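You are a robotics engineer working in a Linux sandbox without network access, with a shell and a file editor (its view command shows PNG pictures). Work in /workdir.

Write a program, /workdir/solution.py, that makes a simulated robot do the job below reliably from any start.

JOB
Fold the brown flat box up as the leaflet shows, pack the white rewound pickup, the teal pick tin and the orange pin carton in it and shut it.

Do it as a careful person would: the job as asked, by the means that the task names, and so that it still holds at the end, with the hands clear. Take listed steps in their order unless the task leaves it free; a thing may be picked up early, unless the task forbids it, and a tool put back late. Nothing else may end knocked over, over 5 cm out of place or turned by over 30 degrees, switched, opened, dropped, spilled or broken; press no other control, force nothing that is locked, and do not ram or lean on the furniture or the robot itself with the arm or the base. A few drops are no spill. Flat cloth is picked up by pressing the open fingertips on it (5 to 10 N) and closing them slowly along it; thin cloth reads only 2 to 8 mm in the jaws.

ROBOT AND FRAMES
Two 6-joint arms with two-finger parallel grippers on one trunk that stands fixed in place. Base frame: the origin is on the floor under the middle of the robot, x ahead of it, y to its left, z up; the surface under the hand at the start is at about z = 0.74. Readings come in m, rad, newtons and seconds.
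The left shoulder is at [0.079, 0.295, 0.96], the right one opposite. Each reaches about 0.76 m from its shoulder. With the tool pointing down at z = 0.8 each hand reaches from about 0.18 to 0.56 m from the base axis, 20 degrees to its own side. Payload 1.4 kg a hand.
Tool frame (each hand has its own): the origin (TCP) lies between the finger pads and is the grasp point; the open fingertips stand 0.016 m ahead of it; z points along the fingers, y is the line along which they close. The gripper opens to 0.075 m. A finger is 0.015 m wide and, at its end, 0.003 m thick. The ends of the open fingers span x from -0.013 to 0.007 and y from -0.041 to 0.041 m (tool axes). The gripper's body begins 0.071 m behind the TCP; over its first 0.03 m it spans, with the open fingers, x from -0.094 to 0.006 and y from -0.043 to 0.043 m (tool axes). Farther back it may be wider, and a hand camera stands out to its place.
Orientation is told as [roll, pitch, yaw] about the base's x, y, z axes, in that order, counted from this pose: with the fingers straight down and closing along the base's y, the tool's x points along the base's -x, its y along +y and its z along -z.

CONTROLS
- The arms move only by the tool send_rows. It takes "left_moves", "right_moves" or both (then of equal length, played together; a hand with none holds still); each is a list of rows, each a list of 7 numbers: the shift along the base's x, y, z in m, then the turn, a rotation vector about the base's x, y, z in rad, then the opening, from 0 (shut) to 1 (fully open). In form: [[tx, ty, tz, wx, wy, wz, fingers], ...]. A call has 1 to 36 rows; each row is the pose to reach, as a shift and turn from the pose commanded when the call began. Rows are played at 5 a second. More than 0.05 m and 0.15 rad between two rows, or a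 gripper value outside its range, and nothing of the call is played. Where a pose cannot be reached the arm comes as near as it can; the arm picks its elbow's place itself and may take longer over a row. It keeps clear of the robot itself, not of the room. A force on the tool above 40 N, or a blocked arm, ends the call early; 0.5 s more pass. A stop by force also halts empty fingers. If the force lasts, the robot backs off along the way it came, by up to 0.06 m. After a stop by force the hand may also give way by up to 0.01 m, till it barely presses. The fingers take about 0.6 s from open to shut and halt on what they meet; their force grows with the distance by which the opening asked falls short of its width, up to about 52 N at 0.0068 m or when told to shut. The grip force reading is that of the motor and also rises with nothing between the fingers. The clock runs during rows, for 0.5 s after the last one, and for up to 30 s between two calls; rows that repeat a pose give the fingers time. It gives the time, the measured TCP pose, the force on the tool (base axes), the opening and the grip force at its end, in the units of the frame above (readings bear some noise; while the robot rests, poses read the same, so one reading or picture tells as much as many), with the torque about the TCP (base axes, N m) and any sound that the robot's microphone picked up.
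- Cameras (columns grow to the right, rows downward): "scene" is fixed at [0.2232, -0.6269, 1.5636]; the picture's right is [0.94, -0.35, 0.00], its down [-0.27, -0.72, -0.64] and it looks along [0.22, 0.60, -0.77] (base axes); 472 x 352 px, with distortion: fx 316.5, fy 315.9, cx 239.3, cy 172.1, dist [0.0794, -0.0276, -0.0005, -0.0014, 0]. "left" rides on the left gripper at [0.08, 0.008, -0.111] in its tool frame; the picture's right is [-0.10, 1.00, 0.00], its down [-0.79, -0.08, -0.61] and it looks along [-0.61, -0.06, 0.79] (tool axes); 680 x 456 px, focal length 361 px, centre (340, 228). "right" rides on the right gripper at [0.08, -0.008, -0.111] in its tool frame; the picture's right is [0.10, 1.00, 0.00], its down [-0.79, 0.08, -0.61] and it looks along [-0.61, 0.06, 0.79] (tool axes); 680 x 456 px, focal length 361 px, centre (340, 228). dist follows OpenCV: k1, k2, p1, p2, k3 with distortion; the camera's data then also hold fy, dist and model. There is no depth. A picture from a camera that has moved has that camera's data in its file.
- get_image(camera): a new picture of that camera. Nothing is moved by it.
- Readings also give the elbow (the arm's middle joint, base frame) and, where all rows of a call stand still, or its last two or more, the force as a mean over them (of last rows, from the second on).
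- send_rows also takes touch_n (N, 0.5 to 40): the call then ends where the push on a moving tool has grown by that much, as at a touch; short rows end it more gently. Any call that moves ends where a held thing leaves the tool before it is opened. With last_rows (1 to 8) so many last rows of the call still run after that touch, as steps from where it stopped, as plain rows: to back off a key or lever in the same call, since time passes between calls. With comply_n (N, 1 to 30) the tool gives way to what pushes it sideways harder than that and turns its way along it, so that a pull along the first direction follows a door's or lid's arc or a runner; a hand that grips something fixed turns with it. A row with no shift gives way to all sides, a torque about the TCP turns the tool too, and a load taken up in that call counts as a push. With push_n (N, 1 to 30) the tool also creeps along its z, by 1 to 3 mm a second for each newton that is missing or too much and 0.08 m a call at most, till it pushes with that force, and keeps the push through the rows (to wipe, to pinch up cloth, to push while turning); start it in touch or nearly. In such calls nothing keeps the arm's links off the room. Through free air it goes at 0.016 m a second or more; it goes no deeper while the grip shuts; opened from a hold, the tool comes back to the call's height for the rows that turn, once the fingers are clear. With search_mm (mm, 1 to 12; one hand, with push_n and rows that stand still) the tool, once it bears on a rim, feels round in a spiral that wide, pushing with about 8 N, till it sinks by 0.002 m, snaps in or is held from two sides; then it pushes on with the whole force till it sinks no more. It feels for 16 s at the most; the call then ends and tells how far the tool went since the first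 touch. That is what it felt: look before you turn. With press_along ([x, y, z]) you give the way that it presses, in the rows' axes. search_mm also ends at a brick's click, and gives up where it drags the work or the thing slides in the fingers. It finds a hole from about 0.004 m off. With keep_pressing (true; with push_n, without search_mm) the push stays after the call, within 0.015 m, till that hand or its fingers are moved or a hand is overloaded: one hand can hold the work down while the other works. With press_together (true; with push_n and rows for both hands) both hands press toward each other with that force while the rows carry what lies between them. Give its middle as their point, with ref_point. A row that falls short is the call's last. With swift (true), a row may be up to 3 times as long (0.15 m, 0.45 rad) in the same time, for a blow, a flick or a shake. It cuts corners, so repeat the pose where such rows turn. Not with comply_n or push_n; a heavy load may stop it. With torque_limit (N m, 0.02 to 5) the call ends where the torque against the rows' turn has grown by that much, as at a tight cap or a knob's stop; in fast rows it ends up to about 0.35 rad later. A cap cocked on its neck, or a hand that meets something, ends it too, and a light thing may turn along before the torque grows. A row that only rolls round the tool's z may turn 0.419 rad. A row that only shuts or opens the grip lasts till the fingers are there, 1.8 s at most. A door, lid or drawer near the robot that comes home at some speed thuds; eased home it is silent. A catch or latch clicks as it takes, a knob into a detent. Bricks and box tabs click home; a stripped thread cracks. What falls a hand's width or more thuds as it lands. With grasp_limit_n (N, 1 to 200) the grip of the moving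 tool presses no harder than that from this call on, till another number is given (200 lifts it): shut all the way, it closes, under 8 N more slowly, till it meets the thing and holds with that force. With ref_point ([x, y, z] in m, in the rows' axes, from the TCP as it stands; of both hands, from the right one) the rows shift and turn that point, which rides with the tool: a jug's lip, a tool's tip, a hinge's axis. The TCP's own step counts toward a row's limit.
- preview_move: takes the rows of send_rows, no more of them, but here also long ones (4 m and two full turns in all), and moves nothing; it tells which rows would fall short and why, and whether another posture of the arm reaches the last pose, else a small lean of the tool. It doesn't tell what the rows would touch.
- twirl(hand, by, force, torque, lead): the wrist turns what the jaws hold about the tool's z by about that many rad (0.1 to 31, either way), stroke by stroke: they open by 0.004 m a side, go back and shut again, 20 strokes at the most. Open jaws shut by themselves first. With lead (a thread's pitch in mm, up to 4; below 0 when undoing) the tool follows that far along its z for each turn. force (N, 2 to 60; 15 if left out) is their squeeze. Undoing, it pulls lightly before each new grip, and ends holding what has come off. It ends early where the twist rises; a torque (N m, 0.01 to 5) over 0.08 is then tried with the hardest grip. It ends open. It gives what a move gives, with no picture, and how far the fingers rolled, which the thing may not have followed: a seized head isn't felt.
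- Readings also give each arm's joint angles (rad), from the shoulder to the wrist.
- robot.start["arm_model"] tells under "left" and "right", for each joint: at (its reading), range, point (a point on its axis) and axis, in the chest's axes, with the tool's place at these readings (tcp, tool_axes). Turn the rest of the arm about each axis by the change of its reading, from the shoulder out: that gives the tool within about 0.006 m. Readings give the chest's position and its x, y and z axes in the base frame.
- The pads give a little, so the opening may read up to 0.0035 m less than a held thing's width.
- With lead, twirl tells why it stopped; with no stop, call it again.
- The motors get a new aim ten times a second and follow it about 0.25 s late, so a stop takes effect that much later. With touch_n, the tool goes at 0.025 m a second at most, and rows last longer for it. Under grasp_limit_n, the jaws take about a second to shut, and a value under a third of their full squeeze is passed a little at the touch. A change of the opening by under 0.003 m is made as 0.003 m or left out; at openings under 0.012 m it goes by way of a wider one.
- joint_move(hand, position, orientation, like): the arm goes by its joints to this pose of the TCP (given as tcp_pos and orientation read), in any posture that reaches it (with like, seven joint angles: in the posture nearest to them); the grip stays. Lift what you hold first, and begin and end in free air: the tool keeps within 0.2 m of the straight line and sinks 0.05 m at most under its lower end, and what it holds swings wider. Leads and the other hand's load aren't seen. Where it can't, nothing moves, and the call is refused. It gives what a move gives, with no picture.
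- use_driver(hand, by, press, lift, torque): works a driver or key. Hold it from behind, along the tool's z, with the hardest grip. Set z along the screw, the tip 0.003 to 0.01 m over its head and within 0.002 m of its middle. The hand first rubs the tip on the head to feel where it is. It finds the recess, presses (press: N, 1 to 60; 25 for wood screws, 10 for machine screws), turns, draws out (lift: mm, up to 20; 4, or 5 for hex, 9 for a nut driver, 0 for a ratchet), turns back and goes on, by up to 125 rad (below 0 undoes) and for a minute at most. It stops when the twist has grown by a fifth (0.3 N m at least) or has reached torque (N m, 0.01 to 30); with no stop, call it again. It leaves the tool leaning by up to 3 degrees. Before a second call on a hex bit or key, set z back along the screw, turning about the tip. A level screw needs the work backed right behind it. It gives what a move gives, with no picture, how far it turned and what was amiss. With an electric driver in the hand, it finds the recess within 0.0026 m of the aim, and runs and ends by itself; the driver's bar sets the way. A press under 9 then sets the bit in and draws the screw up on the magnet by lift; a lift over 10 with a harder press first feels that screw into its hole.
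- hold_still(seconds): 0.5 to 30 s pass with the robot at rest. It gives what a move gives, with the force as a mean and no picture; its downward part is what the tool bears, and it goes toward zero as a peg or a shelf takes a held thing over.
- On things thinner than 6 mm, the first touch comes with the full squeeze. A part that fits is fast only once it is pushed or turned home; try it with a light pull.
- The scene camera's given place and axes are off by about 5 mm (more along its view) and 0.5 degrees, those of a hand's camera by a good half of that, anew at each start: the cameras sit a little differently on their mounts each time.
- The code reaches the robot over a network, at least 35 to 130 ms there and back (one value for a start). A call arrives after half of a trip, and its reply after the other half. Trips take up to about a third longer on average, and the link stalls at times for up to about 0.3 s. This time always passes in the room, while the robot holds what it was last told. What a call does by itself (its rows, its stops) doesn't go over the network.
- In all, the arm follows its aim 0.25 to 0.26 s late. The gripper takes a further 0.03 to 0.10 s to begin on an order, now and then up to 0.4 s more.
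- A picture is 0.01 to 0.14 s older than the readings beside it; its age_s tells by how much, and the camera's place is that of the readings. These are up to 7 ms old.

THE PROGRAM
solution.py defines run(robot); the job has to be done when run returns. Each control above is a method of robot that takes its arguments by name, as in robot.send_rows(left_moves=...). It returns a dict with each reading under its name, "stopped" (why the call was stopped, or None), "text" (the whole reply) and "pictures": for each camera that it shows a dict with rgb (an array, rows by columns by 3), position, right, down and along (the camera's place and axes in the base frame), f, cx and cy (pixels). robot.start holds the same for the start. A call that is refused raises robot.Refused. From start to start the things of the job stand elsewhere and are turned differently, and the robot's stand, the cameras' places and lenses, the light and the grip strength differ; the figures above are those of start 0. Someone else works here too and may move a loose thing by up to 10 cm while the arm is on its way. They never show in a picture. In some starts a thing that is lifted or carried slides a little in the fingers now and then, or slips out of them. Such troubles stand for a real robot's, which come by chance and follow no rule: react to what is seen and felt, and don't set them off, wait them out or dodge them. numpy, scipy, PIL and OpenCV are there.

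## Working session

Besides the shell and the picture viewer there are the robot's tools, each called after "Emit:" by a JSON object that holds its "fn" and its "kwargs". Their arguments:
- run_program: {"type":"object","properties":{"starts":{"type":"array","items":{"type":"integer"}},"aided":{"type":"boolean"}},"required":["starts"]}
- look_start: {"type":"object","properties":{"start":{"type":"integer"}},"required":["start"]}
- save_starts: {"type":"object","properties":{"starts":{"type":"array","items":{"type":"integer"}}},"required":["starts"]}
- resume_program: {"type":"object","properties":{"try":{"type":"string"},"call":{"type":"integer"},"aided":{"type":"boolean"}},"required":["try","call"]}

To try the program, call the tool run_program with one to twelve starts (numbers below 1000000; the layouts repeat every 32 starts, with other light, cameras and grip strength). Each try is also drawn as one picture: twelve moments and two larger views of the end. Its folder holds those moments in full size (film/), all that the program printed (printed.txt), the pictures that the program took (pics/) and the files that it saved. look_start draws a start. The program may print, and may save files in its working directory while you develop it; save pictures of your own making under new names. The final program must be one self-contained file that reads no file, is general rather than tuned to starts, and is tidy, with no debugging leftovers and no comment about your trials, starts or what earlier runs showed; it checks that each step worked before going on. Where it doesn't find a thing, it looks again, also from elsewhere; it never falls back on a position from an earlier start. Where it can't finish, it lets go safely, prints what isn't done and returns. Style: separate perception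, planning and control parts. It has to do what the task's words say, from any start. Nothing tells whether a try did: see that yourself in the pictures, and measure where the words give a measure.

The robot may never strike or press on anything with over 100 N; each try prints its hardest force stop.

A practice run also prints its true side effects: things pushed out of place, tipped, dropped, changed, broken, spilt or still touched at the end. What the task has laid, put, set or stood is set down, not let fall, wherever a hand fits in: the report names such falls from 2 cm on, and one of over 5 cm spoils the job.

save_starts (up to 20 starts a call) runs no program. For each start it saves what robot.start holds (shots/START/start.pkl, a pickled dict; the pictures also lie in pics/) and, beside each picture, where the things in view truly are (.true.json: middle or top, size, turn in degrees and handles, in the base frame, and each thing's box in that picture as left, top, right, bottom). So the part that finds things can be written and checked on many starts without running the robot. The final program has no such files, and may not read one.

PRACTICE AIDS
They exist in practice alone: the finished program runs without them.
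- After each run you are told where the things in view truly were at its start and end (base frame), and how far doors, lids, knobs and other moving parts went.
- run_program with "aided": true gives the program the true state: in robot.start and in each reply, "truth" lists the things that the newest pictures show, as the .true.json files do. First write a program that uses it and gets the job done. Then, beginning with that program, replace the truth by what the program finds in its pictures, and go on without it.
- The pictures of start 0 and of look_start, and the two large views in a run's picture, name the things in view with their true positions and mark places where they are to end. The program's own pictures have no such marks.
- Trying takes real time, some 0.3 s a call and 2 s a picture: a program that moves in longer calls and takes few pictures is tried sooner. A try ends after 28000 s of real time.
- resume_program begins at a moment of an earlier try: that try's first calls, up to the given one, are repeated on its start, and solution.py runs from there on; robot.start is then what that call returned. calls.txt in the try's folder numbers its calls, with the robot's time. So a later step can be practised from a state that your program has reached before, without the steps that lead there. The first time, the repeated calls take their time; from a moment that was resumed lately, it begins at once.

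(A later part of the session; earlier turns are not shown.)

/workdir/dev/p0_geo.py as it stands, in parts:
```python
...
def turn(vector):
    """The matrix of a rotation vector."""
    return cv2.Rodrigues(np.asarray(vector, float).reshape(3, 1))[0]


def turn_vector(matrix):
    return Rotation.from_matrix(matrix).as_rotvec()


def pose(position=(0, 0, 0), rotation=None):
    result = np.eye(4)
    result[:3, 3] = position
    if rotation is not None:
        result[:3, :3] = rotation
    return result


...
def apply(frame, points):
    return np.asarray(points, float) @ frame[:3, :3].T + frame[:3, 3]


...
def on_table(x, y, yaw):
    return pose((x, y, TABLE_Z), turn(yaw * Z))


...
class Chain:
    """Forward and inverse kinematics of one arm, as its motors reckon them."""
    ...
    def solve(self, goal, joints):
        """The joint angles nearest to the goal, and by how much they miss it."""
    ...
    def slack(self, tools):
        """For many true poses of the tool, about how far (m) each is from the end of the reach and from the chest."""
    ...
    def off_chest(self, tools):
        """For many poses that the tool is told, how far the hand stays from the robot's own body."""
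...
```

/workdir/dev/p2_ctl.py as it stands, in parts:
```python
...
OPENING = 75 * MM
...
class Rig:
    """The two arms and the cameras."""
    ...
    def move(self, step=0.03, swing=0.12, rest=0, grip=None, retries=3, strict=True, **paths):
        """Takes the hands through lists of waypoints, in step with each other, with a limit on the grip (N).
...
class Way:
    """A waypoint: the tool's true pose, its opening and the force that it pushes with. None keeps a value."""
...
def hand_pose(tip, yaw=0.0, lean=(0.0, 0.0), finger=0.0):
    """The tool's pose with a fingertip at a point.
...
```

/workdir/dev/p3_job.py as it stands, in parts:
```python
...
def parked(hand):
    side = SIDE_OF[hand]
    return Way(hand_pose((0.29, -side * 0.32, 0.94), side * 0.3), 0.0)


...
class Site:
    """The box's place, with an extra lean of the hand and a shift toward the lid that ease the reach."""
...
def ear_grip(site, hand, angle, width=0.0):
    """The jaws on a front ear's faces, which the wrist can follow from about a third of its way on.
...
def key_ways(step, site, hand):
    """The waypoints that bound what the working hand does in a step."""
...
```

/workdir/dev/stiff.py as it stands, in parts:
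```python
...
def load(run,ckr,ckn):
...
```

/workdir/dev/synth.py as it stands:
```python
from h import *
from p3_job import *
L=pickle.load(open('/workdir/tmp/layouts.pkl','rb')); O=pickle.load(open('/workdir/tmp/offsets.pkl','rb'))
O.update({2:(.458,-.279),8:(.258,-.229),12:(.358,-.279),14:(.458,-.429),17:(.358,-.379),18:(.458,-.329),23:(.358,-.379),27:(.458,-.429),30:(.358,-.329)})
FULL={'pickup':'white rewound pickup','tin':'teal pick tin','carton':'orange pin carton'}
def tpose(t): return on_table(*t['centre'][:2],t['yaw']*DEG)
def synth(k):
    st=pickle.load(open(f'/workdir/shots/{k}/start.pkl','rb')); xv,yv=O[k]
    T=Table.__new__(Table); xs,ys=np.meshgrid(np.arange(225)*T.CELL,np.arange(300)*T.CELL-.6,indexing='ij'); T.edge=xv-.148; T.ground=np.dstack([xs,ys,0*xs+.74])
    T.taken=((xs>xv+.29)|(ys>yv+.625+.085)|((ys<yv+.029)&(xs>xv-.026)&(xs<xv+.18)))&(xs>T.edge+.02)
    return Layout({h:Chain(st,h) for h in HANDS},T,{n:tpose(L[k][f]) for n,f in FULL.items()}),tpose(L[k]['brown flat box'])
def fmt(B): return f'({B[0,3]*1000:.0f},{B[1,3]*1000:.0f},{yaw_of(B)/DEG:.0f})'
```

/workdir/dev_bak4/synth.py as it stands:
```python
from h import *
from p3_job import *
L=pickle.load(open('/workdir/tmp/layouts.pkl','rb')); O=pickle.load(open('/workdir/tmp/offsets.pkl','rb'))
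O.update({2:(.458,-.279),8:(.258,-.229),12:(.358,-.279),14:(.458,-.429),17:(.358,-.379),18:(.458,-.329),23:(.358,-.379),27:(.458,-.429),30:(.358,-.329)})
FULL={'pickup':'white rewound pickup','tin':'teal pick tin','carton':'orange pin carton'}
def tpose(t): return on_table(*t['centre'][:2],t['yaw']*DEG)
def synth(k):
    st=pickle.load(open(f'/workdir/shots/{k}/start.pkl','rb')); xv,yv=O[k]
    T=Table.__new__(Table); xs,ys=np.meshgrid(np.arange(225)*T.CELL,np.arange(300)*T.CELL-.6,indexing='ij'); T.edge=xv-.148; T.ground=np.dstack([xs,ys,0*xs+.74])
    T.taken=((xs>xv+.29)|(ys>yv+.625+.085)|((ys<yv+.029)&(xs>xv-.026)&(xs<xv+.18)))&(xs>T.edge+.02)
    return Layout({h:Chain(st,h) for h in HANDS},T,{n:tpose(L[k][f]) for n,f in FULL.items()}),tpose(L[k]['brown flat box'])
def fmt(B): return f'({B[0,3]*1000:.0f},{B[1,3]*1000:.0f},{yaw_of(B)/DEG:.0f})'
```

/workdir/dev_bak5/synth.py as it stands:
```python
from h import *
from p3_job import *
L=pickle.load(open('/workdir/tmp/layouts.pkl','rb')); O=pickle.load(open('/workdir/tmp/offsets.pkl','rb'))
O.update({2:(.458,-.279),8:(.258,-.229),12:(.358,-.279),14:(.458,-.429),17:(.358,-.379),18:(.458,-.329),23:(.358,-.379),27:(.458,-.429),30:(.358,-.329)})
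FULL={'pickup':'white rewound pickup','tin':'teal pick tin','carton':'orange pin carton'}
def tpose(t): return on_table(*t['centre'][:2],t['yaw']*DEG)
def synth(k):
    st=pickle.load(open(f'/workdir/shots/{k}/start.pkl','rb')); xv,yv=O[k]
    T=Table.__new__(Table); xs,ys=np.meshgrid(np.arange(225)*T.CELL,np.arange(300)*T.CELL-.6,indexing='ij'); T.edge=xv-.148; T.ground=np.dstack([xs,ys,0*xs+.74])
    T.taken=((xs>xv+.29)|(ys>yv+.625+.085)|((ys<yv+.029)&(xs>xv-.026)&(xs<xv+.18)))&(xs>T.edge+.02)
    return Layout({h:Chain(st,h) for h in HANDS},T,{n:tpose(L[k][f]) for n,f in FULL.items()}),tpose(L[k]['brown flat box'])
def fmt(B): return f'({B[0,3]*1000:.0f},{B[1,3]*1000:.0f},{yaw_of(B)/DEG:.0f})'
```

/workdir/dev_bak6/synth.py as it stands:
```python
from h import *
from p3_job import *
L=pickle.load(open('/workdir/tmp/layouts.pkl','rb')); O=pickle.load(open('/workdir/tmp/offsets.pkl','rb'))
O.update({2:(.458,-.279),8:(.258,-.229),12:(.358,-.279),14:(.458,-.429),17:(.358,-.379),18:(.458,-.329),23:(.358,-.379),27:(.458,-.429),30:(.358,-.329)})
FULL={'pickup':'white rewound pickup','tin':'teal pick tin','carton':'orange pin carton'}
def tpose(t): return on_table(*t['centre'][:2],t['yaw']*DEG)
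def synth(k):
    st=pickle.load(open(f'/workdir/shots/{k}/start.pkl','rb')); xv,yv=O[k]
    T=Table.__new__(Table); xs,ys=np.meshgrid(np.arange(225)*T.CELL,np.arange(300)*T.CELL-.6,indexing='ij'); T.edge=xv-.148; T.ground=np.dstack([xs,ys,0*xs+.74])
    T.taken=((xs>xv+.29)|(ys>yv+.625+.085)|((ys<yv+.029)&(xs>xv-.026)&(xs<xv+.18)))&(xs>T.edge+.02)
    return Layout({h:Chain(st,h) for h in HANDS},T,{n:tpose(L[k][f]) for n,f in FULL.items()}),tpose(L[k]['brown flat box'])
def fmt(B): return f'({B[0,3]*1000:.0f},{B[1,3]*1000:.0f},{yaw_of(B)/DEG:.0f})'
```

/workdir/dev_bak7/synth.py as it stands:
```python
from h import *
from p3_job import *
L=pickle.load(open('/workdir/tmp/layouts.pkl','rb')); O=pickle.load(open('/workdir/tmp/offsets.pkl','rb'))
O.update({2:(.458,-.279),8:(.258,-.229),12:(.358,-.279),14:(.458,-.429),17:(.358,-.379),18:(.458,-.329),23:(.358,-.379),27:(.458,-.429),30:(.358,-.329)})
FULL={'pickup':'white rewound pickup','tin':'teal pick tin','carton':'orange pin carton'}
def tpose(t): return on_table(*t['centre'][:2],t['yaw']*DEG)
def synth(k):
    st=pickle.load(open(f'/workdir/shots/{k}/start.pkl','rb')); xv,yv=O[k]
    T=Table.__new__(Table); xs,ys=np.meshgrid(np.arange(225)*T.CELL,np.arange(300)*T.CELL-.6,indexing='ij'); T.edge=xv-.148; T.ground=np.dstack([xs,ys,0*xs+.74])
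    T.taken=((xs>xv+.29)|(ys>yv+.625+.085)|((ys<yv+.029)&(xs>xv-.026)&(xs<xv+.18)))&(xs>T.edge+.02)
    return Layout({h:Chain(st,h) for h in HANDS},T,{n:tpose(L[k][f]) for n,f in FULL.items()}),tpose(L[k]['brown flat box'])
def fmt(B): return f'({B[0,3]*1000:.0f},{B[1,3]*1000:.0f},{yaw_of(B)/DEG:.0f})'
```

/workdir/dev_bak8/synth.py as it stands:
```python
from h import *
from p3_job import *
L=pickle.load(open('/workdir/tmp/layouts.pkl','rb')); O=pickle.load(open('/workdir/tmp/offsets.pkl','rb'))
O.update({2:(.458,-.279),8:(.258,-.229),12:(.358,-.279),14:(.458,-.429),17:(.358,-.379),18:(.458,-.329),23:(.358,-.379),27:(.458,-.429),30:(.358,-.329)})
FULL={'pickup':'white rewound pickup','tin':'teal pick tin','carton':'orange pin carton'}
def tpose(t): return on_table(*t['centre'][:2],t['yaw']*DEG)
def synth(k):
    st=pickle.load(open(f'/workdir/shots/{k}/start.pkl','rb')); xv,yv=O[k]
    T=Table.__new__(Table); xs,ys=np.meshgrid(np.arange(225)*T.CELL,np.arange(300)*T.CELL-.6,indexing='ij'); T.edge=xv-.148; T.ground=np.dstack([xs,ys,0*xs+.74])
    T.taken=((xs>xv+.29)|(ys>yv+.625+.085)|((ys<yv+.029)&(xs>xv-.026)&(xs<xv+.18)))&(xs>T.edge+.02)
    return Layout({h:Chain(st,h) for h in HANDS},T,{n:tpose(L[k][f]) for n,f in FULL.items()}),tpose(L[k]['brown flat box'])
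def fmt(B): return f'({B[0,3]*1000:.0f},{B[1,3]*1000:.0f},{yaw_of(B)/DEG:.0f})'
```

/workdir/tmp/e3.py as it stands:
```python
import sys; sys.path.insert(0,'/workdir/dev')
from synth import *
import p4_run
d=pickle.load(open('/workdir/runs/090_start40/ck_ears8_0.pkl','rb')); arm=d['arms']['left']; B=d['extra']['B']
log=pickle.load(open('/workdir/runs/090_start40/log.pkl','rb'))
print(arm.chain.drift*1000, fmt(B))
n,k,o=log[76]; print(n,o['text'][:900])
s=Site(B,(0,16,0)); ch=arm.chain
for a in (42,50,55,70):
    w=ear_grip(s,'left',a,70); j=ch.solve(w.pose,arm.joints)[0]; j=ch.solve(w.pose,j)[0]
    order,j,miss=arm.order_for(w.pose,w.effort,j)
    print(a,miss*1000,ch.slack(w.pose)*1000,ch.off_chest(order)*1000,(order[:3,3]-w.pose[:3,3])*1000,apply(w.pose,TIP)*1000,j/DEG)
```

Emit:
{"fn": "run_program", "kwargs": {"starts": [40,41], "aided": true}}

```text
start 40: the program ran to its end; ended at 69 s after 542 calls; force stops 0; side effects: none; picture: runs/093_start40/film.png
truly, at the start (base frame, m): brown flat box middle [0.242, 0.138, 0.741], turned -123.0 degrees; white rewound pickup middle [0.391, 0.322, 0.749], turned 132.0 degrees; brown flat box inside top [0.244, 0.137, 0.743], turned -123.0 degrees; teal pick tin middle [0.336, -0.116, 0.748], turned -55.0 degrees; orange pin carton middle [0.235, -0.107, 0.748], turned 142.0 degrees; brown flat box right lid wing middle [0.312, -0.036, 0.741], turned to 0.0 degrees (shut 90.0, open 0.0); brown flat box right back ear middle [0.243, -0.003, 0.741], turned to 0.0 degrees (shut 90.0, open 0.0); brown flat box right side middle [0.178, 0.039, 0.741], turned to 0.0 degrees (shut 90.0, open 0.0); brown flat box lid middle [0.369, 0.056, 0.741], turned to -0.0 degrees (shut 90.0, open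 0.0); brown flat box back wall middle [0.308, 0.096, 0.741], turned to -0.0 degrees (shut 90.0, open 0.0); brown flat box left side middle [0.307, 0.237, 0.741], turned to 0.0 degrees (shut 90.0, open 0.0); brown flat box left front ear middle [0.239, 0.281, 0.741], turned to -0.0 degrees (shut 90.0, open 0.0); brown flat box lid flap middle [0.426, 0.018, 0.741], turned to 0.0 degrees (shut 90.0, open 0.0); small valve middle [0.258, -0.229, 0.778], turned -90.0 degrees; brown flat box left back ear middle [0.372, 0.195, 0.741], turned to 0.0 degrees (shut 90.0, open 0.0); small valve middle [0.32, -0.229, 0.778], turned -90.0 degrees
truly, at the end (base frame, m): brown flat box middle [0.242, 0.138, 0.741], turned -123.0 degrees; white rewound pickup middle [0.391, 0.322, 0.749], turned 132.0 degrees; brown flat box inside top [0.244, 0.137, 0.743], turned -123.0 degrees; teal pick tin middle [0.336, -0.116, 0.748], turned -55.0 degrees; orange pin carton middle [0.235, -0.107, 0.748], turned 142.0 degrees; rectifier valve middle [0.258, -0.281, 0.794], turned -55.0 degrees; power valve middle [0.32, -0.281, 0.788], turned -70.0 degrees; brown flat box back wall middle [0.308, 0.096, 0.741], turned to -0.0 degrees (shut 90.0, open 0.0); brown flat box left back ear middle [0.372, 0.195, 0.741], turned to 0.0 degrees (shut 90.0, open 0.0); power valve middle [0.382, -0.281, 0.788], turned -120.0 degrees; brown flat box left lid wing middle [0.43, 0.144, 0.741], turned to 0.0 degrees (shut 90.0, open 0.0); brown flat box lid middle [0.369, 0.056, 0.741], turned to -0.0 degrees (shut 90.0, open 0.0); brown flat box left side middle [0.307, 0.237, 0.741], turned to 0.0 degrees (shut 90.0, open 0.0); small valve middle [0.32, -0.229, 0.778], turned -90.0 degrees; small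 valve middle [0.258, -0.229, 0.778], turned -90.0 degrees; small valve middle [0.382, -0.229, 0.778], turned -90.0 degrees
truly, parts that move: brown flat box right lid wing turns from 90 (shut) to 0 (open) degrees: 0 at the start, 0 to 0 on the way, 0 at the end; brown flat box right back ear turns from 90 (shut) to 0 (open) degrees: 0 at the start, 0 to 0 on the way, 0 at the end; brown flat box right side turns from 90 (shut) to 0 (open) degrees: 0 at the start, 0 to 0 on the way, 0 at the end; brown flat box lid turns from 90 (shut) to 0 (open) degrees: -0 at the start, -0 to -0 on the way, -0 at the end; brown flat box back wall turns from 90 (shut) to 0 (open) degrees: -0 at the start, -0 to -0 on the way, -0 at the end; brown flat box left side turns from 90 (shut) to 0 (open) degrees: 0 at the start, 0 to 0 on the way, 0 at the end; brown flat box left front ear turns from 90 (shut) to 0 (open) degrees: -0 at the start, -0 to -0 on the way, -0 at the end; brown flat box lid flap turns from 90 (shut) to 0 (open) degrees: 0 at the start, 0 to 0 on the way, 0 at the end
end

start 41: the program ran to its end; ended at 34 s after 542 calls; force stops 0; side effects: none; picture: runs/093_start41/film.png
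truly, at the start (base frame, m): brown flat box middle [0.461, 0.076, 0.741], turned -106.0 degrees; white rewound pickup middle [0.577, 0.268, 0.749], turned 140.0 degrees; brown flat box inside top [0.462, 0.075, 0.743], turned -106.0 degrees; teal pick tin middle [0.645, -0.135, 0.748], turned 115.0 degrees; orange pin carton middle [0.365, -0.152, 0.748], turned -164.0 degrees; brown flat box left front ear middle [0.417, 0.212, 0.741], turned to -0.0 degrees (shut 90.0, open 0.0); brown flat box inner wall middle [0.338, 0.112, 0.741], turned to -0.0 degrees (shut 90.0, open 0.0); brown flat box wall top middle [0.362, 0.105, 0.741], turned to -0.0 degrees (shut 90.0, open 0.0); brown flat box right front ear middle [0.35, -0.015, 0.741], turned to -0.0 degrees (shut 90.0, open 0.0); brown flat box front wall middle [0.385, 0.098, 0.741], turned to -0.0 degrees (shut 90.0, open 0.0); brown flat box right side middle [0.427, -0.038, 0.741], turned to 0.0 degrees (shut 90.0, open 0.0); brown flat box left side middle [0.494, 0.189, 0.741], turned to 0.0 degrees (shut 90.0, open 0.0); brown flat box right back ear middle [0.502, -0.059, 0.741], turned to 0.0 degrees (shut 90.0, open 0.0); small valve middle [0.458, -0.279, 0.778], turned -90.0 degrees; rectifier valve middle [0.458, -0.331, 0.794], turned -55.0 degrees; brown flat box left back ear middle [0.568, 0.167, 0.741], turned to 0.0 degrees (shut 90.0, open 0.0)
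truly, at the end (base frame, m): brown flat box middle [0.461, 0.076, 0.741], turned -106.0 degrees; white rewound pickup middle [0.577, 0.268, 0.749], turned 140.0 degrees; brown flat box inside top [0.462, 0.075, 0.743], turned -106.0 degrees; teal pick tin middle [0.645, -0.135, 0.748], turned 115.0 degrees; orange pin carton middle [0.365, -0.152, 0.748], turned -164.0 degrees; brown flat box inner wall middle [0.338, 0.112, 0.741], turned to -0.0 degrees (shut 90.0, open 0.0); brown flat box wall top middle [0.362, 0.105, 0.741], turned to -0.0 degrees (shut 90.0, open 0.0); brown flat box front wall middle [0.385, 0.098, 0.741], turned to -0.0 degrees (shut 90.0, open 0.0); brown flat box left front ear middle [0.417, 0.212, 0.741], turned to -0.0 degrees (shut 90.0, open 0.0); rectifier valve middle [0.458, -0.331, 0.794], turned -55.0 degrees; brown flat box right front ear middle [0.35, -0.015, 0.741], turned to -0.0 degrees (shut 90.0, open 0.0); brown flat box left side middle [0.494, 0.189, 0.741], turned to 0.0 degrees (shut 90.0, open 0.0); black amplifier knob middle [0.4, -0.42, 0.749], turned -130.0 degrees; brown flat box right side middle [0.427, -0.038, 0.741], turned to 0.0 degrees (shut 90.0, open 0.0); power valve middle [0.52, -0.331, 0.788], turned -70.0 degrees; black amplifier knob middle [0.4, -0.48, 0.749], turned -105.0 degrees
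truly, parts that move: brown flat box left front ear turns from 90 (shut) to 0 (open) degrees: -0 at the start, -0 to -0 on the way, -0 at the end; brown flat box inner wall turns from 90 (shut) to 0 (open) degrees: -0 at the start, -0 to -0 on the way, -0 at the end; brown flat box wall top turns from 90 (shut) to 0 (open) degrees: -0 at the start, -0 to -0 on the way, -0 at the end; brown flat box right front ear turns from 90 (shut) to 0 (open) degrees: -0 at the start, -0 to -0 on the way, -0 at the end; brown flat box front wall turns from 90 (shut) to 0 (open) degrees: -0 at the start, -0 to -0 on the way, -0 at the end; brown flat box right side turns from 90 (shut) to 0 (open) degrees: 0 at the start, 0 to 0 on the way, 0 at the end; brown flat box left side turns from 90 (shut) to 0 (open) degrees: 0 at the start, 0 to 0 on the way, 0 at the end; brown flat box right back ear turns from 90 (shut) to 0 (open) degrees: 0 at the start, 0 to 0 on the way, 0 at the end
end
```

```bash
cd /workdir; cat > tmp/ko5.py <<'EOF'
import sys; sys.path.insert(0,'/workdir/dev')
from synth import *
D=sum([pickle.load(open(f'/workdir/runs/093_start{k}/probe.pkl','rb')) for k in (40,41)],[])
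print(Counter(re.sub(r'[\d.]+','#',d[1])[:90] for d in D))
ch=synth(8)[0].chains['left']
D=[d for d in D if 'body' in d[1]]
e=np.array([ch.off_chest(d[0])*1000 for d in D])
for kind in sorted({d[2] for d in D}):
    for wide in (0,1):
        m=np.array([d[2]==kind and (d[3]>.03)==wide for d in D])
        if m.any(): print(kind,wide,m.sum(),np.percentile(e[m],[0,10,50,90,100]))
for k in np.argsort(-e)[:22]: T=D[k][0]; print('  ',round(e[k]),D[k][2],round(D[k][3]*1000),'bx',round(D[k][4]*1000),'tip',(apply(T,TIP)*1000).round(),'x',(T[:3,0]*100).round(),'z',(T[:3,2]*100).round())
pickle.dump(D,open('/workdir/tmp/ko5.pkl','wb'))
EOF
OMP_NUM_THREADS=1 python3 tmp/ko5.py
```

```text
Counter({"left hand would fall short: row # (row #: the arm would meet the robot's body; short by # ": 164, '': 16})
back 0 15 [-8.2 -7.3 -6.7 -4.5 -4.1]
catch 1 26 [-12.5 -11.2  -0.7   2.1   6.9]
ear 0 16 [-9.1 -7.1 -3.7  0.1  0.9]
grip 0 25 [-5.5 -5.  -1.   2.7  5.6]
grip 1 27 [-5.9 -4.1 -1.5  0.8  4.8]
roll 0 24 [-6.9 -5.3 -0.7  2.8  5. ]
shut 0 31 [0.1 0.6 2.4 4.  4.5]
   7 catch 72 bx 316 tip [197. 208. 804.] x [-99.  16.   1.] z [ -2. -10. -99.]
   6 catch 72 bx 296 tip [179.  57. 800.] x [-87. -48.   5.] z [  5. -20. -98.]
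   6 grip 0 bx 335 tip [248. 146. 763.] x [63. 78. -6.] z [  -4.   -4. -100.]
   5 roll 0 bx 299 tip [185.  80. 806.] x [-23.  91. -34.] z [  8. -33. -94.]
   5 grip 70 bx 339 tip [251.  88. 763.] x [61. 80. -0.] z [  -0.   -0. -100.]
   4 shut 0 bx 284 tip [223. 187. 787.] x [-49. -77.  41.] z [ 25. -57. -78.]
   4 grip 0 bx 337 tip [250.  74. 763.] x [62. 78. -2.] z [  -1.   -1. -100.]
   4 shut 0 bx 293 tip [227. 142. 787.] x [-43. -80.  41.] z [ 29. -55. -78.]
   4 shut 0 bx 276 tip [219. 182. 787.] x [-52. -75.  41.] z [ 22. -58. -78.]
   4 shut 0 bx 285 tip [223. 184. 787.] x [-48. -78.  41.] z [ 26. -56. -78.]
   4 roll 0 bx 297 tip [184.  90. 806.] x [-16.  93. -34.] z [  6. -34. -94.]
   4 shut 0 bx 298 tip [229.  65. 787.] x [-40. -82.  41.] z [ 31. -54. -78.]
   3 grip 0 bx 326 tip [250. 164. 763.] x [74. 67. -8.] z [  -6.   -5. -100.]
   3 shut 0 bx 293 tip [226.  89. 787.] x [-43. -81.  41.] z [ 29. -55. -78.]
   3 shut 0 bx 262 tip [212. 108. 787.] x [-59. -70.  41.] z [ 17. -60. -78.]
   3 shut 0 bx 270 tip [215. 121. 787.] x [-55. -73.  41.] z [ 20. -59. -78.]
   3 shut 0 bx 293 tip [226. 147. 787.] x [-43. -81.  41.] z [ 29. -55. -78.]
   3 shut 0 bx 295 tip [227.  96. 787.] x [-42. -81.  41.] z [ 30. -54. -78.]
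   3 roll 0 bx 239 tip [183.  44. 786.] x [-76.  65. -11.] z [  2. -14. -99.]
   3 shut 0 bx 266 tip [213. 171. 787.] x [-57. -72.  41.] z [ 19. -59. -78.]
   3 shut 0 bx 295 tip [227. 179. 787.] x [-42. -81.  41.] z [ 30. -54. -78.]
   3 shut 0 bx 263 tip [212. 151. 787.] x [-58. -71.  41.] z [ 18. -59. -78.]
```

```bash
cd /workdir; cat >> tmp/e3.py <<'EOF'
print(ch.limits/DEG)
o0=log[75][2]; print(log[75][0],o0['text'][:420])
T0=pose(o0['left_tcp_pos'],Rotation.from_euler('xyz',o0['left_orientation']).as_matrix()@TOOL_DOWN)
j=np.array(o0['left_joint angles'])[Chain.JOINTS]
for i,r in enumerate(k['left_moves']):
    T=pose(T0[:3,3]+r[:3],turn(r[3:6])@T0[:3,:3]); j,m=ch.solve(T,j)
    print(i+1,T[:3,3]*1000,round(ch.off_chest(T)*1000),j/DEG,round(m*1000),round(r[6]*75))
print([ (i,l) for i,(n,k,o) in enumerate(log) for l in o.get('text','').splitlines() if 'allow a turn' in l][:12])
EOF
OMP_NUM_THREADS=1 python3 tmp/e3.py | tail -52
```

```text
right_elbow: [0.2429, -0.1829, 1.135]
left joints allow a turn about the tool's z of: [0.0, -4.189]
chest position: [-0.0002, -0.0001, 0.9601]
chest axes: [[1.0, 0.0, 0.0003], [0.0, 1.0, 0.0],
42 0.0002277540279764242 9.994136149395885 11.91181546078536 [-4.4  2.8 -0.3] [225.  148.7 763.3] [  32.3   14.3  140.7   34.4   64.2 -107.4]
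50 0.00021887409087871504 19.481880040068358 21.606593239877306 [-4.3  2.3  0.1] [227.8 145.7 763.4] [  28.9   15.1  140.7   32.7   59.5 -102.8]
55 0.00021540007666935785 24.807796718405815 27.008124612529702 [-4.2  2.   0.3] [229.8 143.9 763.4] [ 26.8  15.3 141.2  31.   56.6 -99.9]
70 0.00021019329918689654 31.228596516983746 33.66944739597126 [-3.7  1.5  0.1] [236.5 139.9 763.5] [ 26.7  12.  145.7  20.4  56.1 -82.4]
[[-148.  173.]
 [ -88.  118.]
 [   2.  175.]
 [ -88.   88.]
 [   2.  178.]
 [-118.  118.]]
send_rows time: 226.1
left_tcp_pos: [0.2114, 0.1706, 0.8193]
left_orientation: [-0.321, 0.321, 0.129]
left_force: [-0.2, 0.0, -1.6]
left_wrist_torque: [0.05, -0.03, -0.01]
left_width: 0.0
left_gripper_force: 43.1
left_joint angles: [0.271, 0.258, 0.0, 2.388, 0.663, 1.152, 0.417]
left_elbow: [0.144, 0.2771, 1.215]
right_tcp_pos: [0.4312, 0.0098, 0.7627]
right_orientation: [0.405, -0.195, -0.058]
right_force: [-0.6, -0.8, 18.3]

1 [211.9 169.7 820. ] 41 [ 16.6  15.  135.9  38.5  65.5  18.3] 0 3
2 [212.4 168.8 820.7] 41 [ 17.6  15.2 135.1  39.   65.1  12.6] 0 6
3 [212.9 168.  821.4] 42 [ 18.7  15.2 134.4  39.5  64.7   7. ] 0 10
4 [213.4 167.2 822.1] 42 [ 19.8  15.2 133.7  40.   64.3   1.4] 0 13
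5 [213.8 166.4 822.8] 42 [ 20.9  15.1 133.1  40.6  64.   -4.2] 0 16
6 [214.3 165.6 823.4] 42 [ 22.   14.9 132.6  41.1  63.7  -9.9] 0 19
7 [214.8 164.8 824.1] 42 [ 23.   14.6 132.2  41.7  63.4 -15.5] 0 22
8 [215.3 164.1 824.7] 42 [ 24.1  14.2 131.9  42.2  63.2 -21.2] 0 25
9 [215.8 163.3 825.3] 42 [ 25.1  13.8 131.7  42.8  63.  -26.9] 0 29
10 [216.4 162.6 825.9] 42 [ 26.1  13.3 131.6  43.3  62.9 -32.7] 0 32
11 [216.9 161.9 826.5] 42 [ 27.   12.7 131.6  43.9  62.8 -38.4] 0 35
12 [217.5 161.2 827.1] 41 [ 27.9  12.1 131.6  44.4  62.7 -44.3] 0 38
13 [218.1 160.5 827.6] 41 [ 28.8  11.4 131.8  44.9  62.7 -50.2] 0 41
14 [218.7 159.8 828.2] 41 [ 29.5  10.7 132.   45.4  62.8 -56.1] 0 45
15 [219.3 159.1 828.7] 40 [ 30.3   9.9 132.4  45.9  62.8 -62.2] 0 48
16 [220.  158.4 829.3] 40 [ 30.9   9.1 132.7  46.4  63.  -68.3] 0 51
17 [220.7 157.7 829.9] 40 [ 31.5   8.2 133.2  46.8  63.1 -74.4] 0 54
18 [221.4 157.  830.4] 40 [ 31.9   7.4 133.7  47.2  63.3 -80.7] 0 57
19 [222.2 156.3 831. ] 40 [ 32.3   6.5 134.3  47.6  63.5 -87.1] 0 60
20 [223.  155.5 831.6] 39 [ 32.6   5.6 134.9  48.   63.8 -93.5] 0 64
21 [223.8 154.8 832.2] 39 [  32.7    4.8  135.5   48.3   64.1 -100.1] 0 67
22 [224.6 154.  832.8] 39 [  32.7    3.9  136.1   48.6   64.5 -106.8] 0 70
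23 [223.9 154.5 804.9] 25 [  32.7    8.5  139.1   41.1   64.5 -106.8] 0 70
24 [222.9 155.1 777.1] 9 [  32.7   14.   141.4   33.5   64.5 -106.8] 0 70
[(1, "left joints allow a turn about the tool's z of: [1.745, -2.618]"), (1, "right joints allow a turn about the tool's z of: [2.618, -1.745]"), (2, "left joints allow a turn about the tool's z of: [2.618, -1.571]"), (4, "left joints allow a turn about the tool's z of: [2.443, -1.92]"), (6, "left joints allow a turn about the tool's z of: [3.316, -0.873]"), (8, "left joints allow a turn about the tool's z of: [1.396, -2.967]"), (10, "left joints allow a turn about the tool's z of: [0.873, -3.316]"), (12, "left joints allow a turn about the tool's z of: [1.92, -2.269]"), (14, "left joints allow a turn about the tool's z of: [1.745, -2.443]"), (15, "right joints allow a turn about the tool's z of: [1.047, -3.142]"), (17, "right joints allow a turn about the tool's z of: [1.222, -2.967]"), (19, "right joints allow a turn about the tool's z of: [0.349, -1.222]")]
```

```bash
cd /workdir; cat > solution.py <<'EOF'
import sys; sys.path.insert(0,'/workdir/dev')
from h import *
from p4_run import *

@main
def run(robot):
    rig=Rig(robot); h='left'; arm=rig.arms[h]
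    log=pickle.load(open('/workdir/runs/090_start40/log.pkl','rb')); o0=log[75][2]; r=log[76][1]['left_moves'][-1]
    T0=pose(o0['left_tcp_pos'],Rotation.from_euler('xyz',o0['left_orientation']).as_matrix()@TOOL_DOWN)
    G=pose(T0[:3,3]+r[:3],turn(r[3:6])@T0[:3,:3])
    rig.move(**{g:[parked(g)] for g in HANDS},step=.045)
    rig.move(left=[Way(hand_pose((.33,.15,.90),-.8),0.)])
    def prev(T,w):
        mid=pose((.0,0,.055))@T; rows=[]
        for G in (mid,T): rows.append([*map(float,G[:3,3]-arm.told[:3,3]),*map(float,turn_vector(G[:3,:3]@arm.told[:3,:3].T)),float(w/OPENING)])
        return robot.r.preview_move(left_moves=rows)['text']
    def scan():
        for w in (0,.07):
            for dy in (0,-.03,.03):
                print(w,dy,[(round(dx*1000),round(arm.chain.off_chest(pose((dx,dy,0))@G)*1000),'ok' if 'every row' in prev(pose((dx,dy,0))@G,w) else 'X') for dx in np.arange(-.008,.018,.004)])
    scan()
    rig.move(left=[Way(None,.07)],rest=3); print('open'); scan()
    rig.move(left=[Way(pose((0,0,.055))@G,.07)]); print('above'); scan()
    rig.move(left=[Way(pose((0,0,.008))@G,.07)],strict=False); print(rig.reply['text'][:500])
    print('end')
EOF
```

```text
(no output)
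```

Emit:
{"fn": "run_program", "kwargs": {"starts": [41], "aided": true}}

```text
start 41: the program ran to its end; ended at 17 s after 131 calls; force stops 0; side effects: none; picture: runs/094_start41/film.png
truly, at the start (base frame, m): brown flat box middle [0.461, 0.076, 0.741], turned -106.0 degrees; white rewound pickup middle [0.577, 0.268, 0.749], turned 140.0 degrees; brown flat box inside top [0.462, 0.075, 0.743], turned -106.0 degrees; teal pick tin middle [0.645, -0.135, 0.748], turned 115.0 degrees; orange pin carton middle [0.365, -0.152, 0.748], turned -164.0 degrees; brown flat box left front ear middle [0.417, 0.212, 0.741], turned to -0.0 degrees (shut 90.0, open 0.0); brown flat box inner wall middle [0.338, 0.112, 0.741], turned to -0.0 degrees (shut 90.0, open 0.0); brown flat box wall top middle [0.362, 0.105, 0.741], turned to -0.0 degrees (shut 90.0, open 0.0); brown flat box right front ear middle [0.35, -0.015, 0.741], turned to -0.0 degrees (shut 90.0, open 0.0); brown flat box front wall middle [0.385, 0.098, 0.741], turned to -0.0 degrees (shut 90.0, open 0.0); brown flat box right side middle [0.427, -0.038, 0.741], turned to 0.0 degrees (shut 90.0, open 0.0); brown flat box left side middle [0.494, 0.189, 0.741], turned to 0.0 degrees (shut 90.0, open 0.0); brown flat box right back ear middle [0.502, -0.059, 0.741], turned to 0.0 degrees (shut 90.0, open 0.0); small valve middle [0.458, -0.279, 0.778], turned -90.0 degrees; rectifier valve middle [0.458, -0.331, 0.794], turned -55.0 degrees; brown flat box left back ear middle [0.568, 0.167, 0.741], turned to 0.0 degrees (shut 90.0, open 0.0)
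truly, at the end (base frame, m): brown flat box middle [0.461, 0.076, 0.741], turned -106.0 degrees; white rewound pickup middle [0.577, 0.268, 0.749], turned 140.0 degrees; brown flat box inside top [0.462, 0.075, 0.743], turned -106.0 degrees; teal pick tin middle [0.645, -0.135, 0.748], turned 115.0 degrees; orange pin carton middle [0.365, -0.152, 0.748], turned -164.0 degrees; brown flat box inner wall middle [0.338, 0.112, 0.741], turned to -0.0 degrees (shut 90.0, open 0.0); brown flat box wall top middle [0.362, 0.105, 0.741], turned to -0.0 degrees (shut 90.0, open 0.0); brown flat box front wall middle [0.385, 0.098, 0.741], turned to -0.0 degrees (shut 90.0, open 0.0); brown flat box left front ear middle [0.417, 0.212, 0.741], turned to -0.0 degrees (shut 90.0, open 0.0); brown flat box right front ear middle [0.35, -0.015, 0.741], turned to -0.0 degrees (shut 90.0, open 0.0); rectifier valve middle [0.458, -0.331, 0.794], turned -55.0 degrees; small valve middle [0.458, -0.279, 0.778], turned -90.0 degrees; black amplifier knob middle [0.4, -0.42, 0.749], turned -130.0 degrees; brown flat box left side middle [0.494, 0.189, 0.741], turned to 0.0 degrees (shut 90.0, open 0.0); brown flat box right side middle [0.427, -0.038, 0.741], turned to 0.0 degrees (shut 90.0, open 0.0); power valve middle [0.52, -0.331, 0.788], turned -70.0 degrees
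truly, parts that move: brown flat box left front ear turns from 90 (shut) to 0 (open) degrees: -0 at the start, -0 to -0 on the way, -0 at the end; brown flat box inner wall turns from 90 (shut) to 0 (open) degrees: -0 at the start, -0 to -0 on the way, -0 at the end; brown flat box wall top turns from 90 (shut) to 0 (open) degrees: -0 at the start, -0 to -0 on the way, -0 at the end; brown flat box right front ear turns from 90 (shut) to 0 (open) degrees: -0 at the start, -0 to -0 on the way, -0 at the end; brown flat box front wall turns from 90 (shut) to 0 (open) degrees: -0 at the start, -0 to -0 on the way, -0 at the end; brown flat box right side turns from 90 (shut) to 0 (open) degrees: 0 at the start, 0 to 0 on the way, 0 at the end; brown flat box left side turns from 90 (shut) to 0 (open) degrees: 0 at the start, 0 to 0 on the way, 0 at the end; brown flat box right back ear turns from 90 (shut) to 0 (open) degrees: 0 at the start, 0 to 0 on the way, 0 at the end
end
```

```bash
cd /workdir; cat runs/094_start41/log.txt
```

```text
0 0 [(-8, 2, 'ok'), (-4, 6, 'ok'), (0, 9, 'ok'), (4, 13, 'ok'), (8, 16, 'ok'), (12, 20, 'ok'), (16, 24, 'ok')]
0 -0.03 [(-8, 2, 'ok'), (-4, 6, 'ok'), (0, 9, 'ok'), (4, 13, 'ok'), (8, 16, 'ok'), (12, 20, 'ok'), (16, 24, 'ok')]
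0 0.03 [(-8, 2, 'ok'), (-4, 6, 'ok'), (0, 9, 'ok'), (4, 13, 'ok'), (8, 16, 'ok'), (12, 20, 'ok'), (16, 24, 'ok')]
0.07 0 [(-8, 2, 'ok'), (-4, 6, 'ok'), (0, 9, 'ok'), (4, 13, 'ok'), (8, 16, 'ok'), (12, 20, 'ok'), (16, 24, 'ok')]
0.07 -0.03 [(-8, 2, 'ok'), (-4, 6, 'ok'), (0, 9, 'ok'), (4, 13, 'ok'), (8, 16, 'ok'), (12, 20, 'ok'), (16, 24, 'ok')]
0.07 0.03 [(-8, 2, 'ok'), (-4, 6, 'ok'), (0, 9, 'ok'), (4, 13, 'ok'), (8, 16, 'ok'), (12, 20, 'ok'), (16, 24, 'ok')]
open
0 0 [(-8, 2, 'X'), (-4, 6, 'X'), (0, 9, 'X'), (4, 13, 'X'), (8, 16, 'X'), (12, 20, 'X'), (16, 24, 'ok')]
0 -0.03 [(-8, 2, 'X'), (-4, 6, 'X'), (0, 9, 'X'), (4, 13, 'X'), (8, 16, 'X'), (12, 20, 'X'), (16, 24, 'ok')]
0 0.03 [(-8, 2, 'X'), (-4, 6, 'X'), (0, 9, 'X'), (4, 13, 'X'), (8, 16, 'X'), (12, 20, 'X'), (16, 24, 'ok')]
0.07 0 [(-8, 2, 'X'), (-4, 6, 'X'), (0, 9, 'X'), (4, 13, 'X'), (8, 16, 'X'), (12, 20, 'X'), (16, 24, 'ok')]
0.07 -0.03 [(-8, 2, 'X'), (-4, 6, 'X'), (0, 9, 'X'), (4, 13, 'X'), (8, 16, 'X'), (12, 20, 'X'), (16, 24, 'ok')]
0.07 0.03 [(-8, 2, 'X'), (-4, 6, 'X'), (0, 9, 'X'), (4, 13, 'X'), (8, 16, 'X'), (12, 20, 'X'), (16, 24, 'ok')]
above
0 0 [(-8, 2, 'X'), (-4, 6, 'X'), (0, 9, 'X'), (4, 13, 'X'), (8, 16, 'X'), (12, 20, 'X'), (16, 24, 'ok')]
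0 -0.03 [(-8, 2, 'X'), (-4, 6, 'X'), (0, 9, 'X'), (4, 13, 'X'), (8, 16, 'X'), (12, 20, 'X'), (16, 24, 'ok')]
0 0.03 [(-8, 2, 'X'), (-4, 6, 'X'), (0, 9, 'X'), (4, 13, 'X'), (8, 16, 'X'), (12, 20, 'X'), (16, 24, 'ok')]
0.07 0 [(-8, 2, 'X'), (-4, 6, 'X'), (0, 9, 'X'), (4, 13, 'X'), (8, 16, 'X'), (12, 20, 'X'), (16, 24, 'ok')]
0.07 -0.03 [(-8, 2, 'X'), (-4, 6, 'X'), (0, 9, 'X'), (4, 13, 'X'), (8, 16, 'X'), (12, 20, 'X'), (16, 24, 'ok')]
0.07 0.03 [(-8, 2, 'X'), (-4, 6, 'X'), (0, 9, 'X'), (4, 13, 'X'), (8, 16, 'X'), (12, 20, 'X'), (16, 24, 'ok')]
time: 17.3
left_tcp_pos: [0.2283, 0.1513, 0.792]
left_orientation: [-0.006, -0.462, -2.399]
left_force: [-0.4, -0.1, 2.3]
left_wrist_torque: [0.04, 0.02, 0.01]
left_width: 0.07
left_gripper_force: 0.1
left_joint angles: [0.574, 0.192, 0.0, 2.445, 0.637, 1.126, -1.857]
left_elbow: [0.1189, 0.2621, 1.219]
left hand out of reach, approached as far as the arm can: row 2 (row 2: the arm would meet the robot's body; short by 0.005 m and 0.0 rad)
right_tcp_pos: [0.2968, -0.3207, 0.9612]
right_orientati
end
```

```bash
cd /workdir; cat > solution.py <<'EOF'
import sys; sys.path.insert(0,'/workdir/dev')
from h import *
from p4_run import *

@main
def run(robot):
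    rig=Rig(robot); h='left'; arm=rig.arms[h]
    rng=np.random.default_rng(int(abs(robot.start['right_tcp_pos'][0])*1e5))
    rig.move(**{g:[parked(g)] for g in HANDS},step=.045)
    def prev(T,w):
        mid=pose((.05,0,.03))@T; rows=[]
        for G in (mid,T): rows.append([*map(float,G[:3,3]-arm.told[:3,3]),*map(float,turn_vector(G[:3,:3]@arm.told[:3,:3].T)),float(w/OPENING)])
        return robot.r.preview_move(left_moves=rows)['text']
    out=[]
    for width,count in ((.072,85),(.036,130)):
      rig.move(left=[Way(hand_pose((.33,.15,.90),-.8),width)],rest=3)
      while len(out)<count:
        B=on_table(0,rng.uniform(-.02,.12),rng.uniform(-105,-75)*DEG); kind=rng.choice(['grip','grip','catch','any','any','any'])
        if kind=='grip':
            w=ear_grip(Site(B,(0,rng.uniform(0,20),0)),h,rng.choice([42,42,50,60]),width/MM)
        elif kind=='any':
            r,a=rng.uniform(0,35)*DEG,rng.uniform(0,6.283)
            w=Way(hand_pose((-.1,rng.uniform(-.05,.26),.74+rng.choice([0,.01,.02,.045,.08,.13])),rng.uniform(-155,80)*DEG,(r*np.cos(a),r*np.sin(a))),width)
        else:
            ws=key_ways(kind,Site(B),h); w=ws[rng.integers(len(ws))]
        xs=np.arange(.2,.44,.002); Ts=np.array([pose((x,0,0))@w.pose for x in xs])
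        oc=arm.chain.off_chest(Ts); i=len(xs)-1-np.argmax(oc[::-1]<0) if (oc<0).any() else 0
        if i>95 or i<3 or arm.chain.slack(Ts[i+20])<0.003: continue
        lo,hi=xs[i]-.016,xs[i]+.048; why=''
        for _ in range(6):
            x=(lo+hi)/2; t=prev(pose((x,0,0))@w.pose,width)
            if 'every row is in reach' in t: hi=x
            else: lo=x; why=t
        out.append((pose((hi,0,0))@w.pose,why,kind,width,hi))
        pickle.dump(out,open('probe.pkl','wb'))
    print('end')
EOF
```

```text
(no output)
```

Emit:
{"fn": "run_program", "kwargs": {"starts": [40,41], "aided": true}}

```text
start 40: the program ran to its end; ended at 101 s after 783 calls; force stops 0; side effects: none; picture: runs/095_start40/film.png
truly, at the start (base frame, m): brown flat box middle [0.242, 0.138, 0.741], turned -123.0 degrees; white rewound pickup middle [0.391, 0.322, 0.749], turned 132.0 degrees; brown flat box inside top [0.244, 0.137, 0.743], turned -123.0 degrees; teal pick tin middle [0.336, -0.116, 0.748], turned -55.0 degrees; orange pin carton middle [0.235, -0.107, 0.748], turned 142.0 degrees; brown flat box right lid wing middle [0.312, -0.036, 0.741], turned to 0.0 degrees (shut 90.0, open 0.0); brown flat box right back ear middle [0.243, -0.003, 0.741], turned to 0.0 degrees (shut 90.0, open 0.0); brown flat box right side middle [0.178, 0.039, 0.741], turned to 0.0 degrees (shut 90.0, open 0.0); brown flat box lid middle [0.369, 0.056, 0.741], turned to -0.0 degrees (shut 90.0, open 0.0); brown flat box back wall middle [0.308, 0.096, 0.741], turned to -0.0 degrees (shut 90.0, open 0.0); brown flat box left side middle [0.307, 0.237, 0.741], turned to 0.0 degrees (shut 90.0, open 0.0); brown flat box left front ear middle [0.239, 0.281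, 0.741], turned to -0.0 degrees (shut 90.0, open 0.0); brown flat box lid flap middle [0.426, 0.018, 0.741], turned to 0.0 degrees (shut 90.0, open 0.0); small valve middle [0.258, -0.229, 0.778], turned -90.0 degrees; brown flat box left back ear middle [0.372, 0.195, 0.741], turned to 0.0 degrees (shut 90.0, open 0.0); small valve middle [0.32, -0.229, 0.778], turned -90.0 degrees
truly, at the end (base frame, m): brown flat box middle [0.242, 0.138, 0.741], turned -123.0 degrees; white rewound pickup middle [0.391, 0.322, 0.749], turned 132.0 degrees; brown flat box inside top [0.244, 0.137, 0.743], turned -123.0 degrees; teal pick tin middle [0.336, -0.116, 0.748], turned -55.0 degrees; orange pin carton middle [0.235, -0.107, 0.748], turned 142.0 degrees; rectifier valve middle [0.258, -0.281, 0.794], turned -55.0 degrees; power valve middle [0.32, -0.281, 0.788], turned -70.0 degrees; brown flat box left back ear middle [0.372, 0.195, 0.741], turned to 0.0 degrees (shut 90.0, open 0.0); brown flat box back wall middle [0.308, 0.096, 0.741], turned to -0.0 degrees (shut 90.0, open 0.0); power valve middle [0.382, -0.281, 0.788], turned -120.0 degrees; brown flat box left lid wing middle [0.43, 0.144, 0.741], turned to 0.0 degrees (shut 90.0, open 0.0); brown flat box lid middle [0.369, 0.056, 0.741], turned to -0.0 degrees (shut 90.0, open 0.0); brown flat box left side middle [0.307, 0.237, 0.741], turned to 0.0 degrees (shut 90.0, open 0.0); small valve middle [0.32, -0.229, 0.778], turned -90.0 degrees; small valve middle [0.258, -0.229, 0.778], turned -90.0 degrees; small valve middle [0.382, -0.229, 0.778], turned -90.0 degrees
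truly, parts that move: brown flat box right lid wing turns from 90 (shut) to 0 (open) degrees: 0 at the start, 0 to 0 on the way, 0 at the end; brown flat box right back ear turns from 90 (shut) to 0 (open) degrees: 0 at the start, 0 to 0 on the way, 0 at the end; brown flat box right side turns from 90 (shut) to 0 (open) degrees: 0 at the start, 0 to 0 on the way, 0 at the end; brown flat box lid turns from 90 (shut) to 0 (open) degrees: -0 at the start, -0 to -0 on the way, -0 at the end; brown flat box back wall turns from 90 (shut) to 0 (open) degrees: -0 at the start, -0 to -0 on the way, -0 at the end; brown flat box left side turns from 90 (shut) to 0 (open) degrees: 0 at the start, 0 to 0 on the way, 0 at the end; brown flat box left front ear turns from 90 (shut) to 0 (open) degrees: -0 at the start, -0 to -0 on the way, -0 at the end; brown flat box lid flap turns from 90 (shut) to 0 (open) degrees: 0 at the start, 0 to 0 on the way, 0 at the end
end

start 41: the program ran to its end; ended at 50 s after 783 calls; force stops 0; side effects: none; picture: runs/095_start41/film.png
truly, at the start (base frame, m): brown flat box middle [0.461, 0.076, 0.741], turned -106.0 degrees; white rewound pickup middle [0.577, 0.268, 0.749], turned 140.0 degrees; brown flat box inside top [0.462, 0.075, 0.743], turned -106.0 degrees; teal pick tin middle [0.645, -0.135, 0.748], turned 115.0 degrees; orange pin carton middle [0.365, -0.152, 0.748], turned -164.0 degrees; brown flat box left front ear middle [0.417, 0.212, 0.741], turned to -0.0 degrees (shut 90.0, open 0.0); brown flat box inner wall middle [0.338, 0.112, 0.741], turned to -0.0 degrees (shut 90.0, open 0.0); brown flat box wall top middle [0.362, 0.105, 0.741], turned to -0.0 degrees (shut 90.0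, open 0.0); brown flat box right front ear middle [0.35, -0.015, 0.741], turned to -0.0 degrees (shut 90.0, open 0.0); brown flat box front wall middle [0.385, 0.098, 0.741], turned to -0.0 degrees (shut 90.0, open 0.0); brown flat box right side middle [0.427, -0.038, 0.741], turned to 0.0 degrees (shut 90.0, open 0.0); brown flat box left side middle [0.494, 0.189, 0.741], turned to 0.0 degrees (shut 90.0, open 0.0); brown flat box right back ear middle [0.502, -0.059, 0.741], turned to 0.0 degrees (shut 90.0, open 0.0); small valve middle [0.458, -0.279, 0.778], turned -90.0 degrees; rectifier valve middle [0.458, -0.331, 0.794], turned -55.0 degrees; brown flat box left back ear middle [0.568, 0.167, 0.741], turned to 0.0 degrees (shut 90.0, open 0.0)
truly, at the end (base frame, m): brown flat box middle [0.461, 0.076, 0.741], turned -106.0 degrees; white rewound pickup middle [0.577, 0.268, 0.749], turned 140.0 degrees; brown flat box inside top [0.462, 0.075, 0.743], turned -106.0 degrees; teal pick tin middle [0.645, -0.135, 0.748], turned 115.0 degrees; orange pin carton middle [0.365, -0.152, 0.748], turned -164.0 degrees; brown flat box inner wall middle [0.338, 0.112, 0.741], turned to -0.0 degrees (shut 90.0, open 0.0); brown flat box wall top middle [0.362, 0.105, 0.741], turned to -0.0 degrees (shut 90.0, open 0.0); brown flat box front wall middle [0.385, 0.098, 0.741], turned to -0.0 degrees (shut 90.0, open 0.0); brown flat box left front ear middle [0.417, 0.212, 0.741], turned to -0.0 degrees (shut 90.0, open 0.0); rectifier valve middle [0.458, -0.331, 0.794], turned -55.0 degrees; brown flat box right front ear middle [0.35, -0.015, 0.741], turned to -0.0 degrees (shut 90.0, open 0.0); brown flat box left side middle [0.494, 0.189, 0.741], turned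 to 0.0 degrees (shut 90.0, open 0.0); black amplifier knob middle [0.4, -0.42, 0.749], turned -130.0 degrees; brown flat box right side middle [0.427, -0.038, 0.741], turned to 0.0 degrees (shut 90.0, open 0.0); power valve middle [0.52, -0.331, 0.788], turned -70.0 degrees; black amplifier knob middle [0.4, -0.48, 0.749], turned -105.0 degrees
truly, parts that move: brown flat box left front ear turns from 90 (shut) to 0 (open) degrees: -0 at the start, -0 to -0 on the way, -0 at the end; brown flat box inner wall turns from 90 (shut) to 0 (open) degrees: -0 at the start, -0 to -0 on the way, -0 at the end; brown flat box wall top turns from 90 (shut) to 0 (open) degrees: -0 at the start, -0 to -0 on the way, -0 at the end; brown flat box right front ear turns from 90 (shut) to 0 (open) degrees: -0 at the start, -0 to -0 on the way, -0 at the end; brown flat box front wall turns from 90 (shut) to 0 (open) degrees: -0 at the start, -0 to -0 on the way, -0 at the end; brown flat box right side turns from 90 (shut) to 0 (open) degrees: 0 at the start, 0 to 0 on the way, 0 at the end; brown flat box left side turns from 90 (shut) to 0 (open) degrees: 0 at the start, 0 to 0 on the way, 0 at the end; brown flat box right back ear turns from 90 (shut) to 0 (open) degrees: 0 at the start, 0 to 0 on the way, 0 at the end
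end
```

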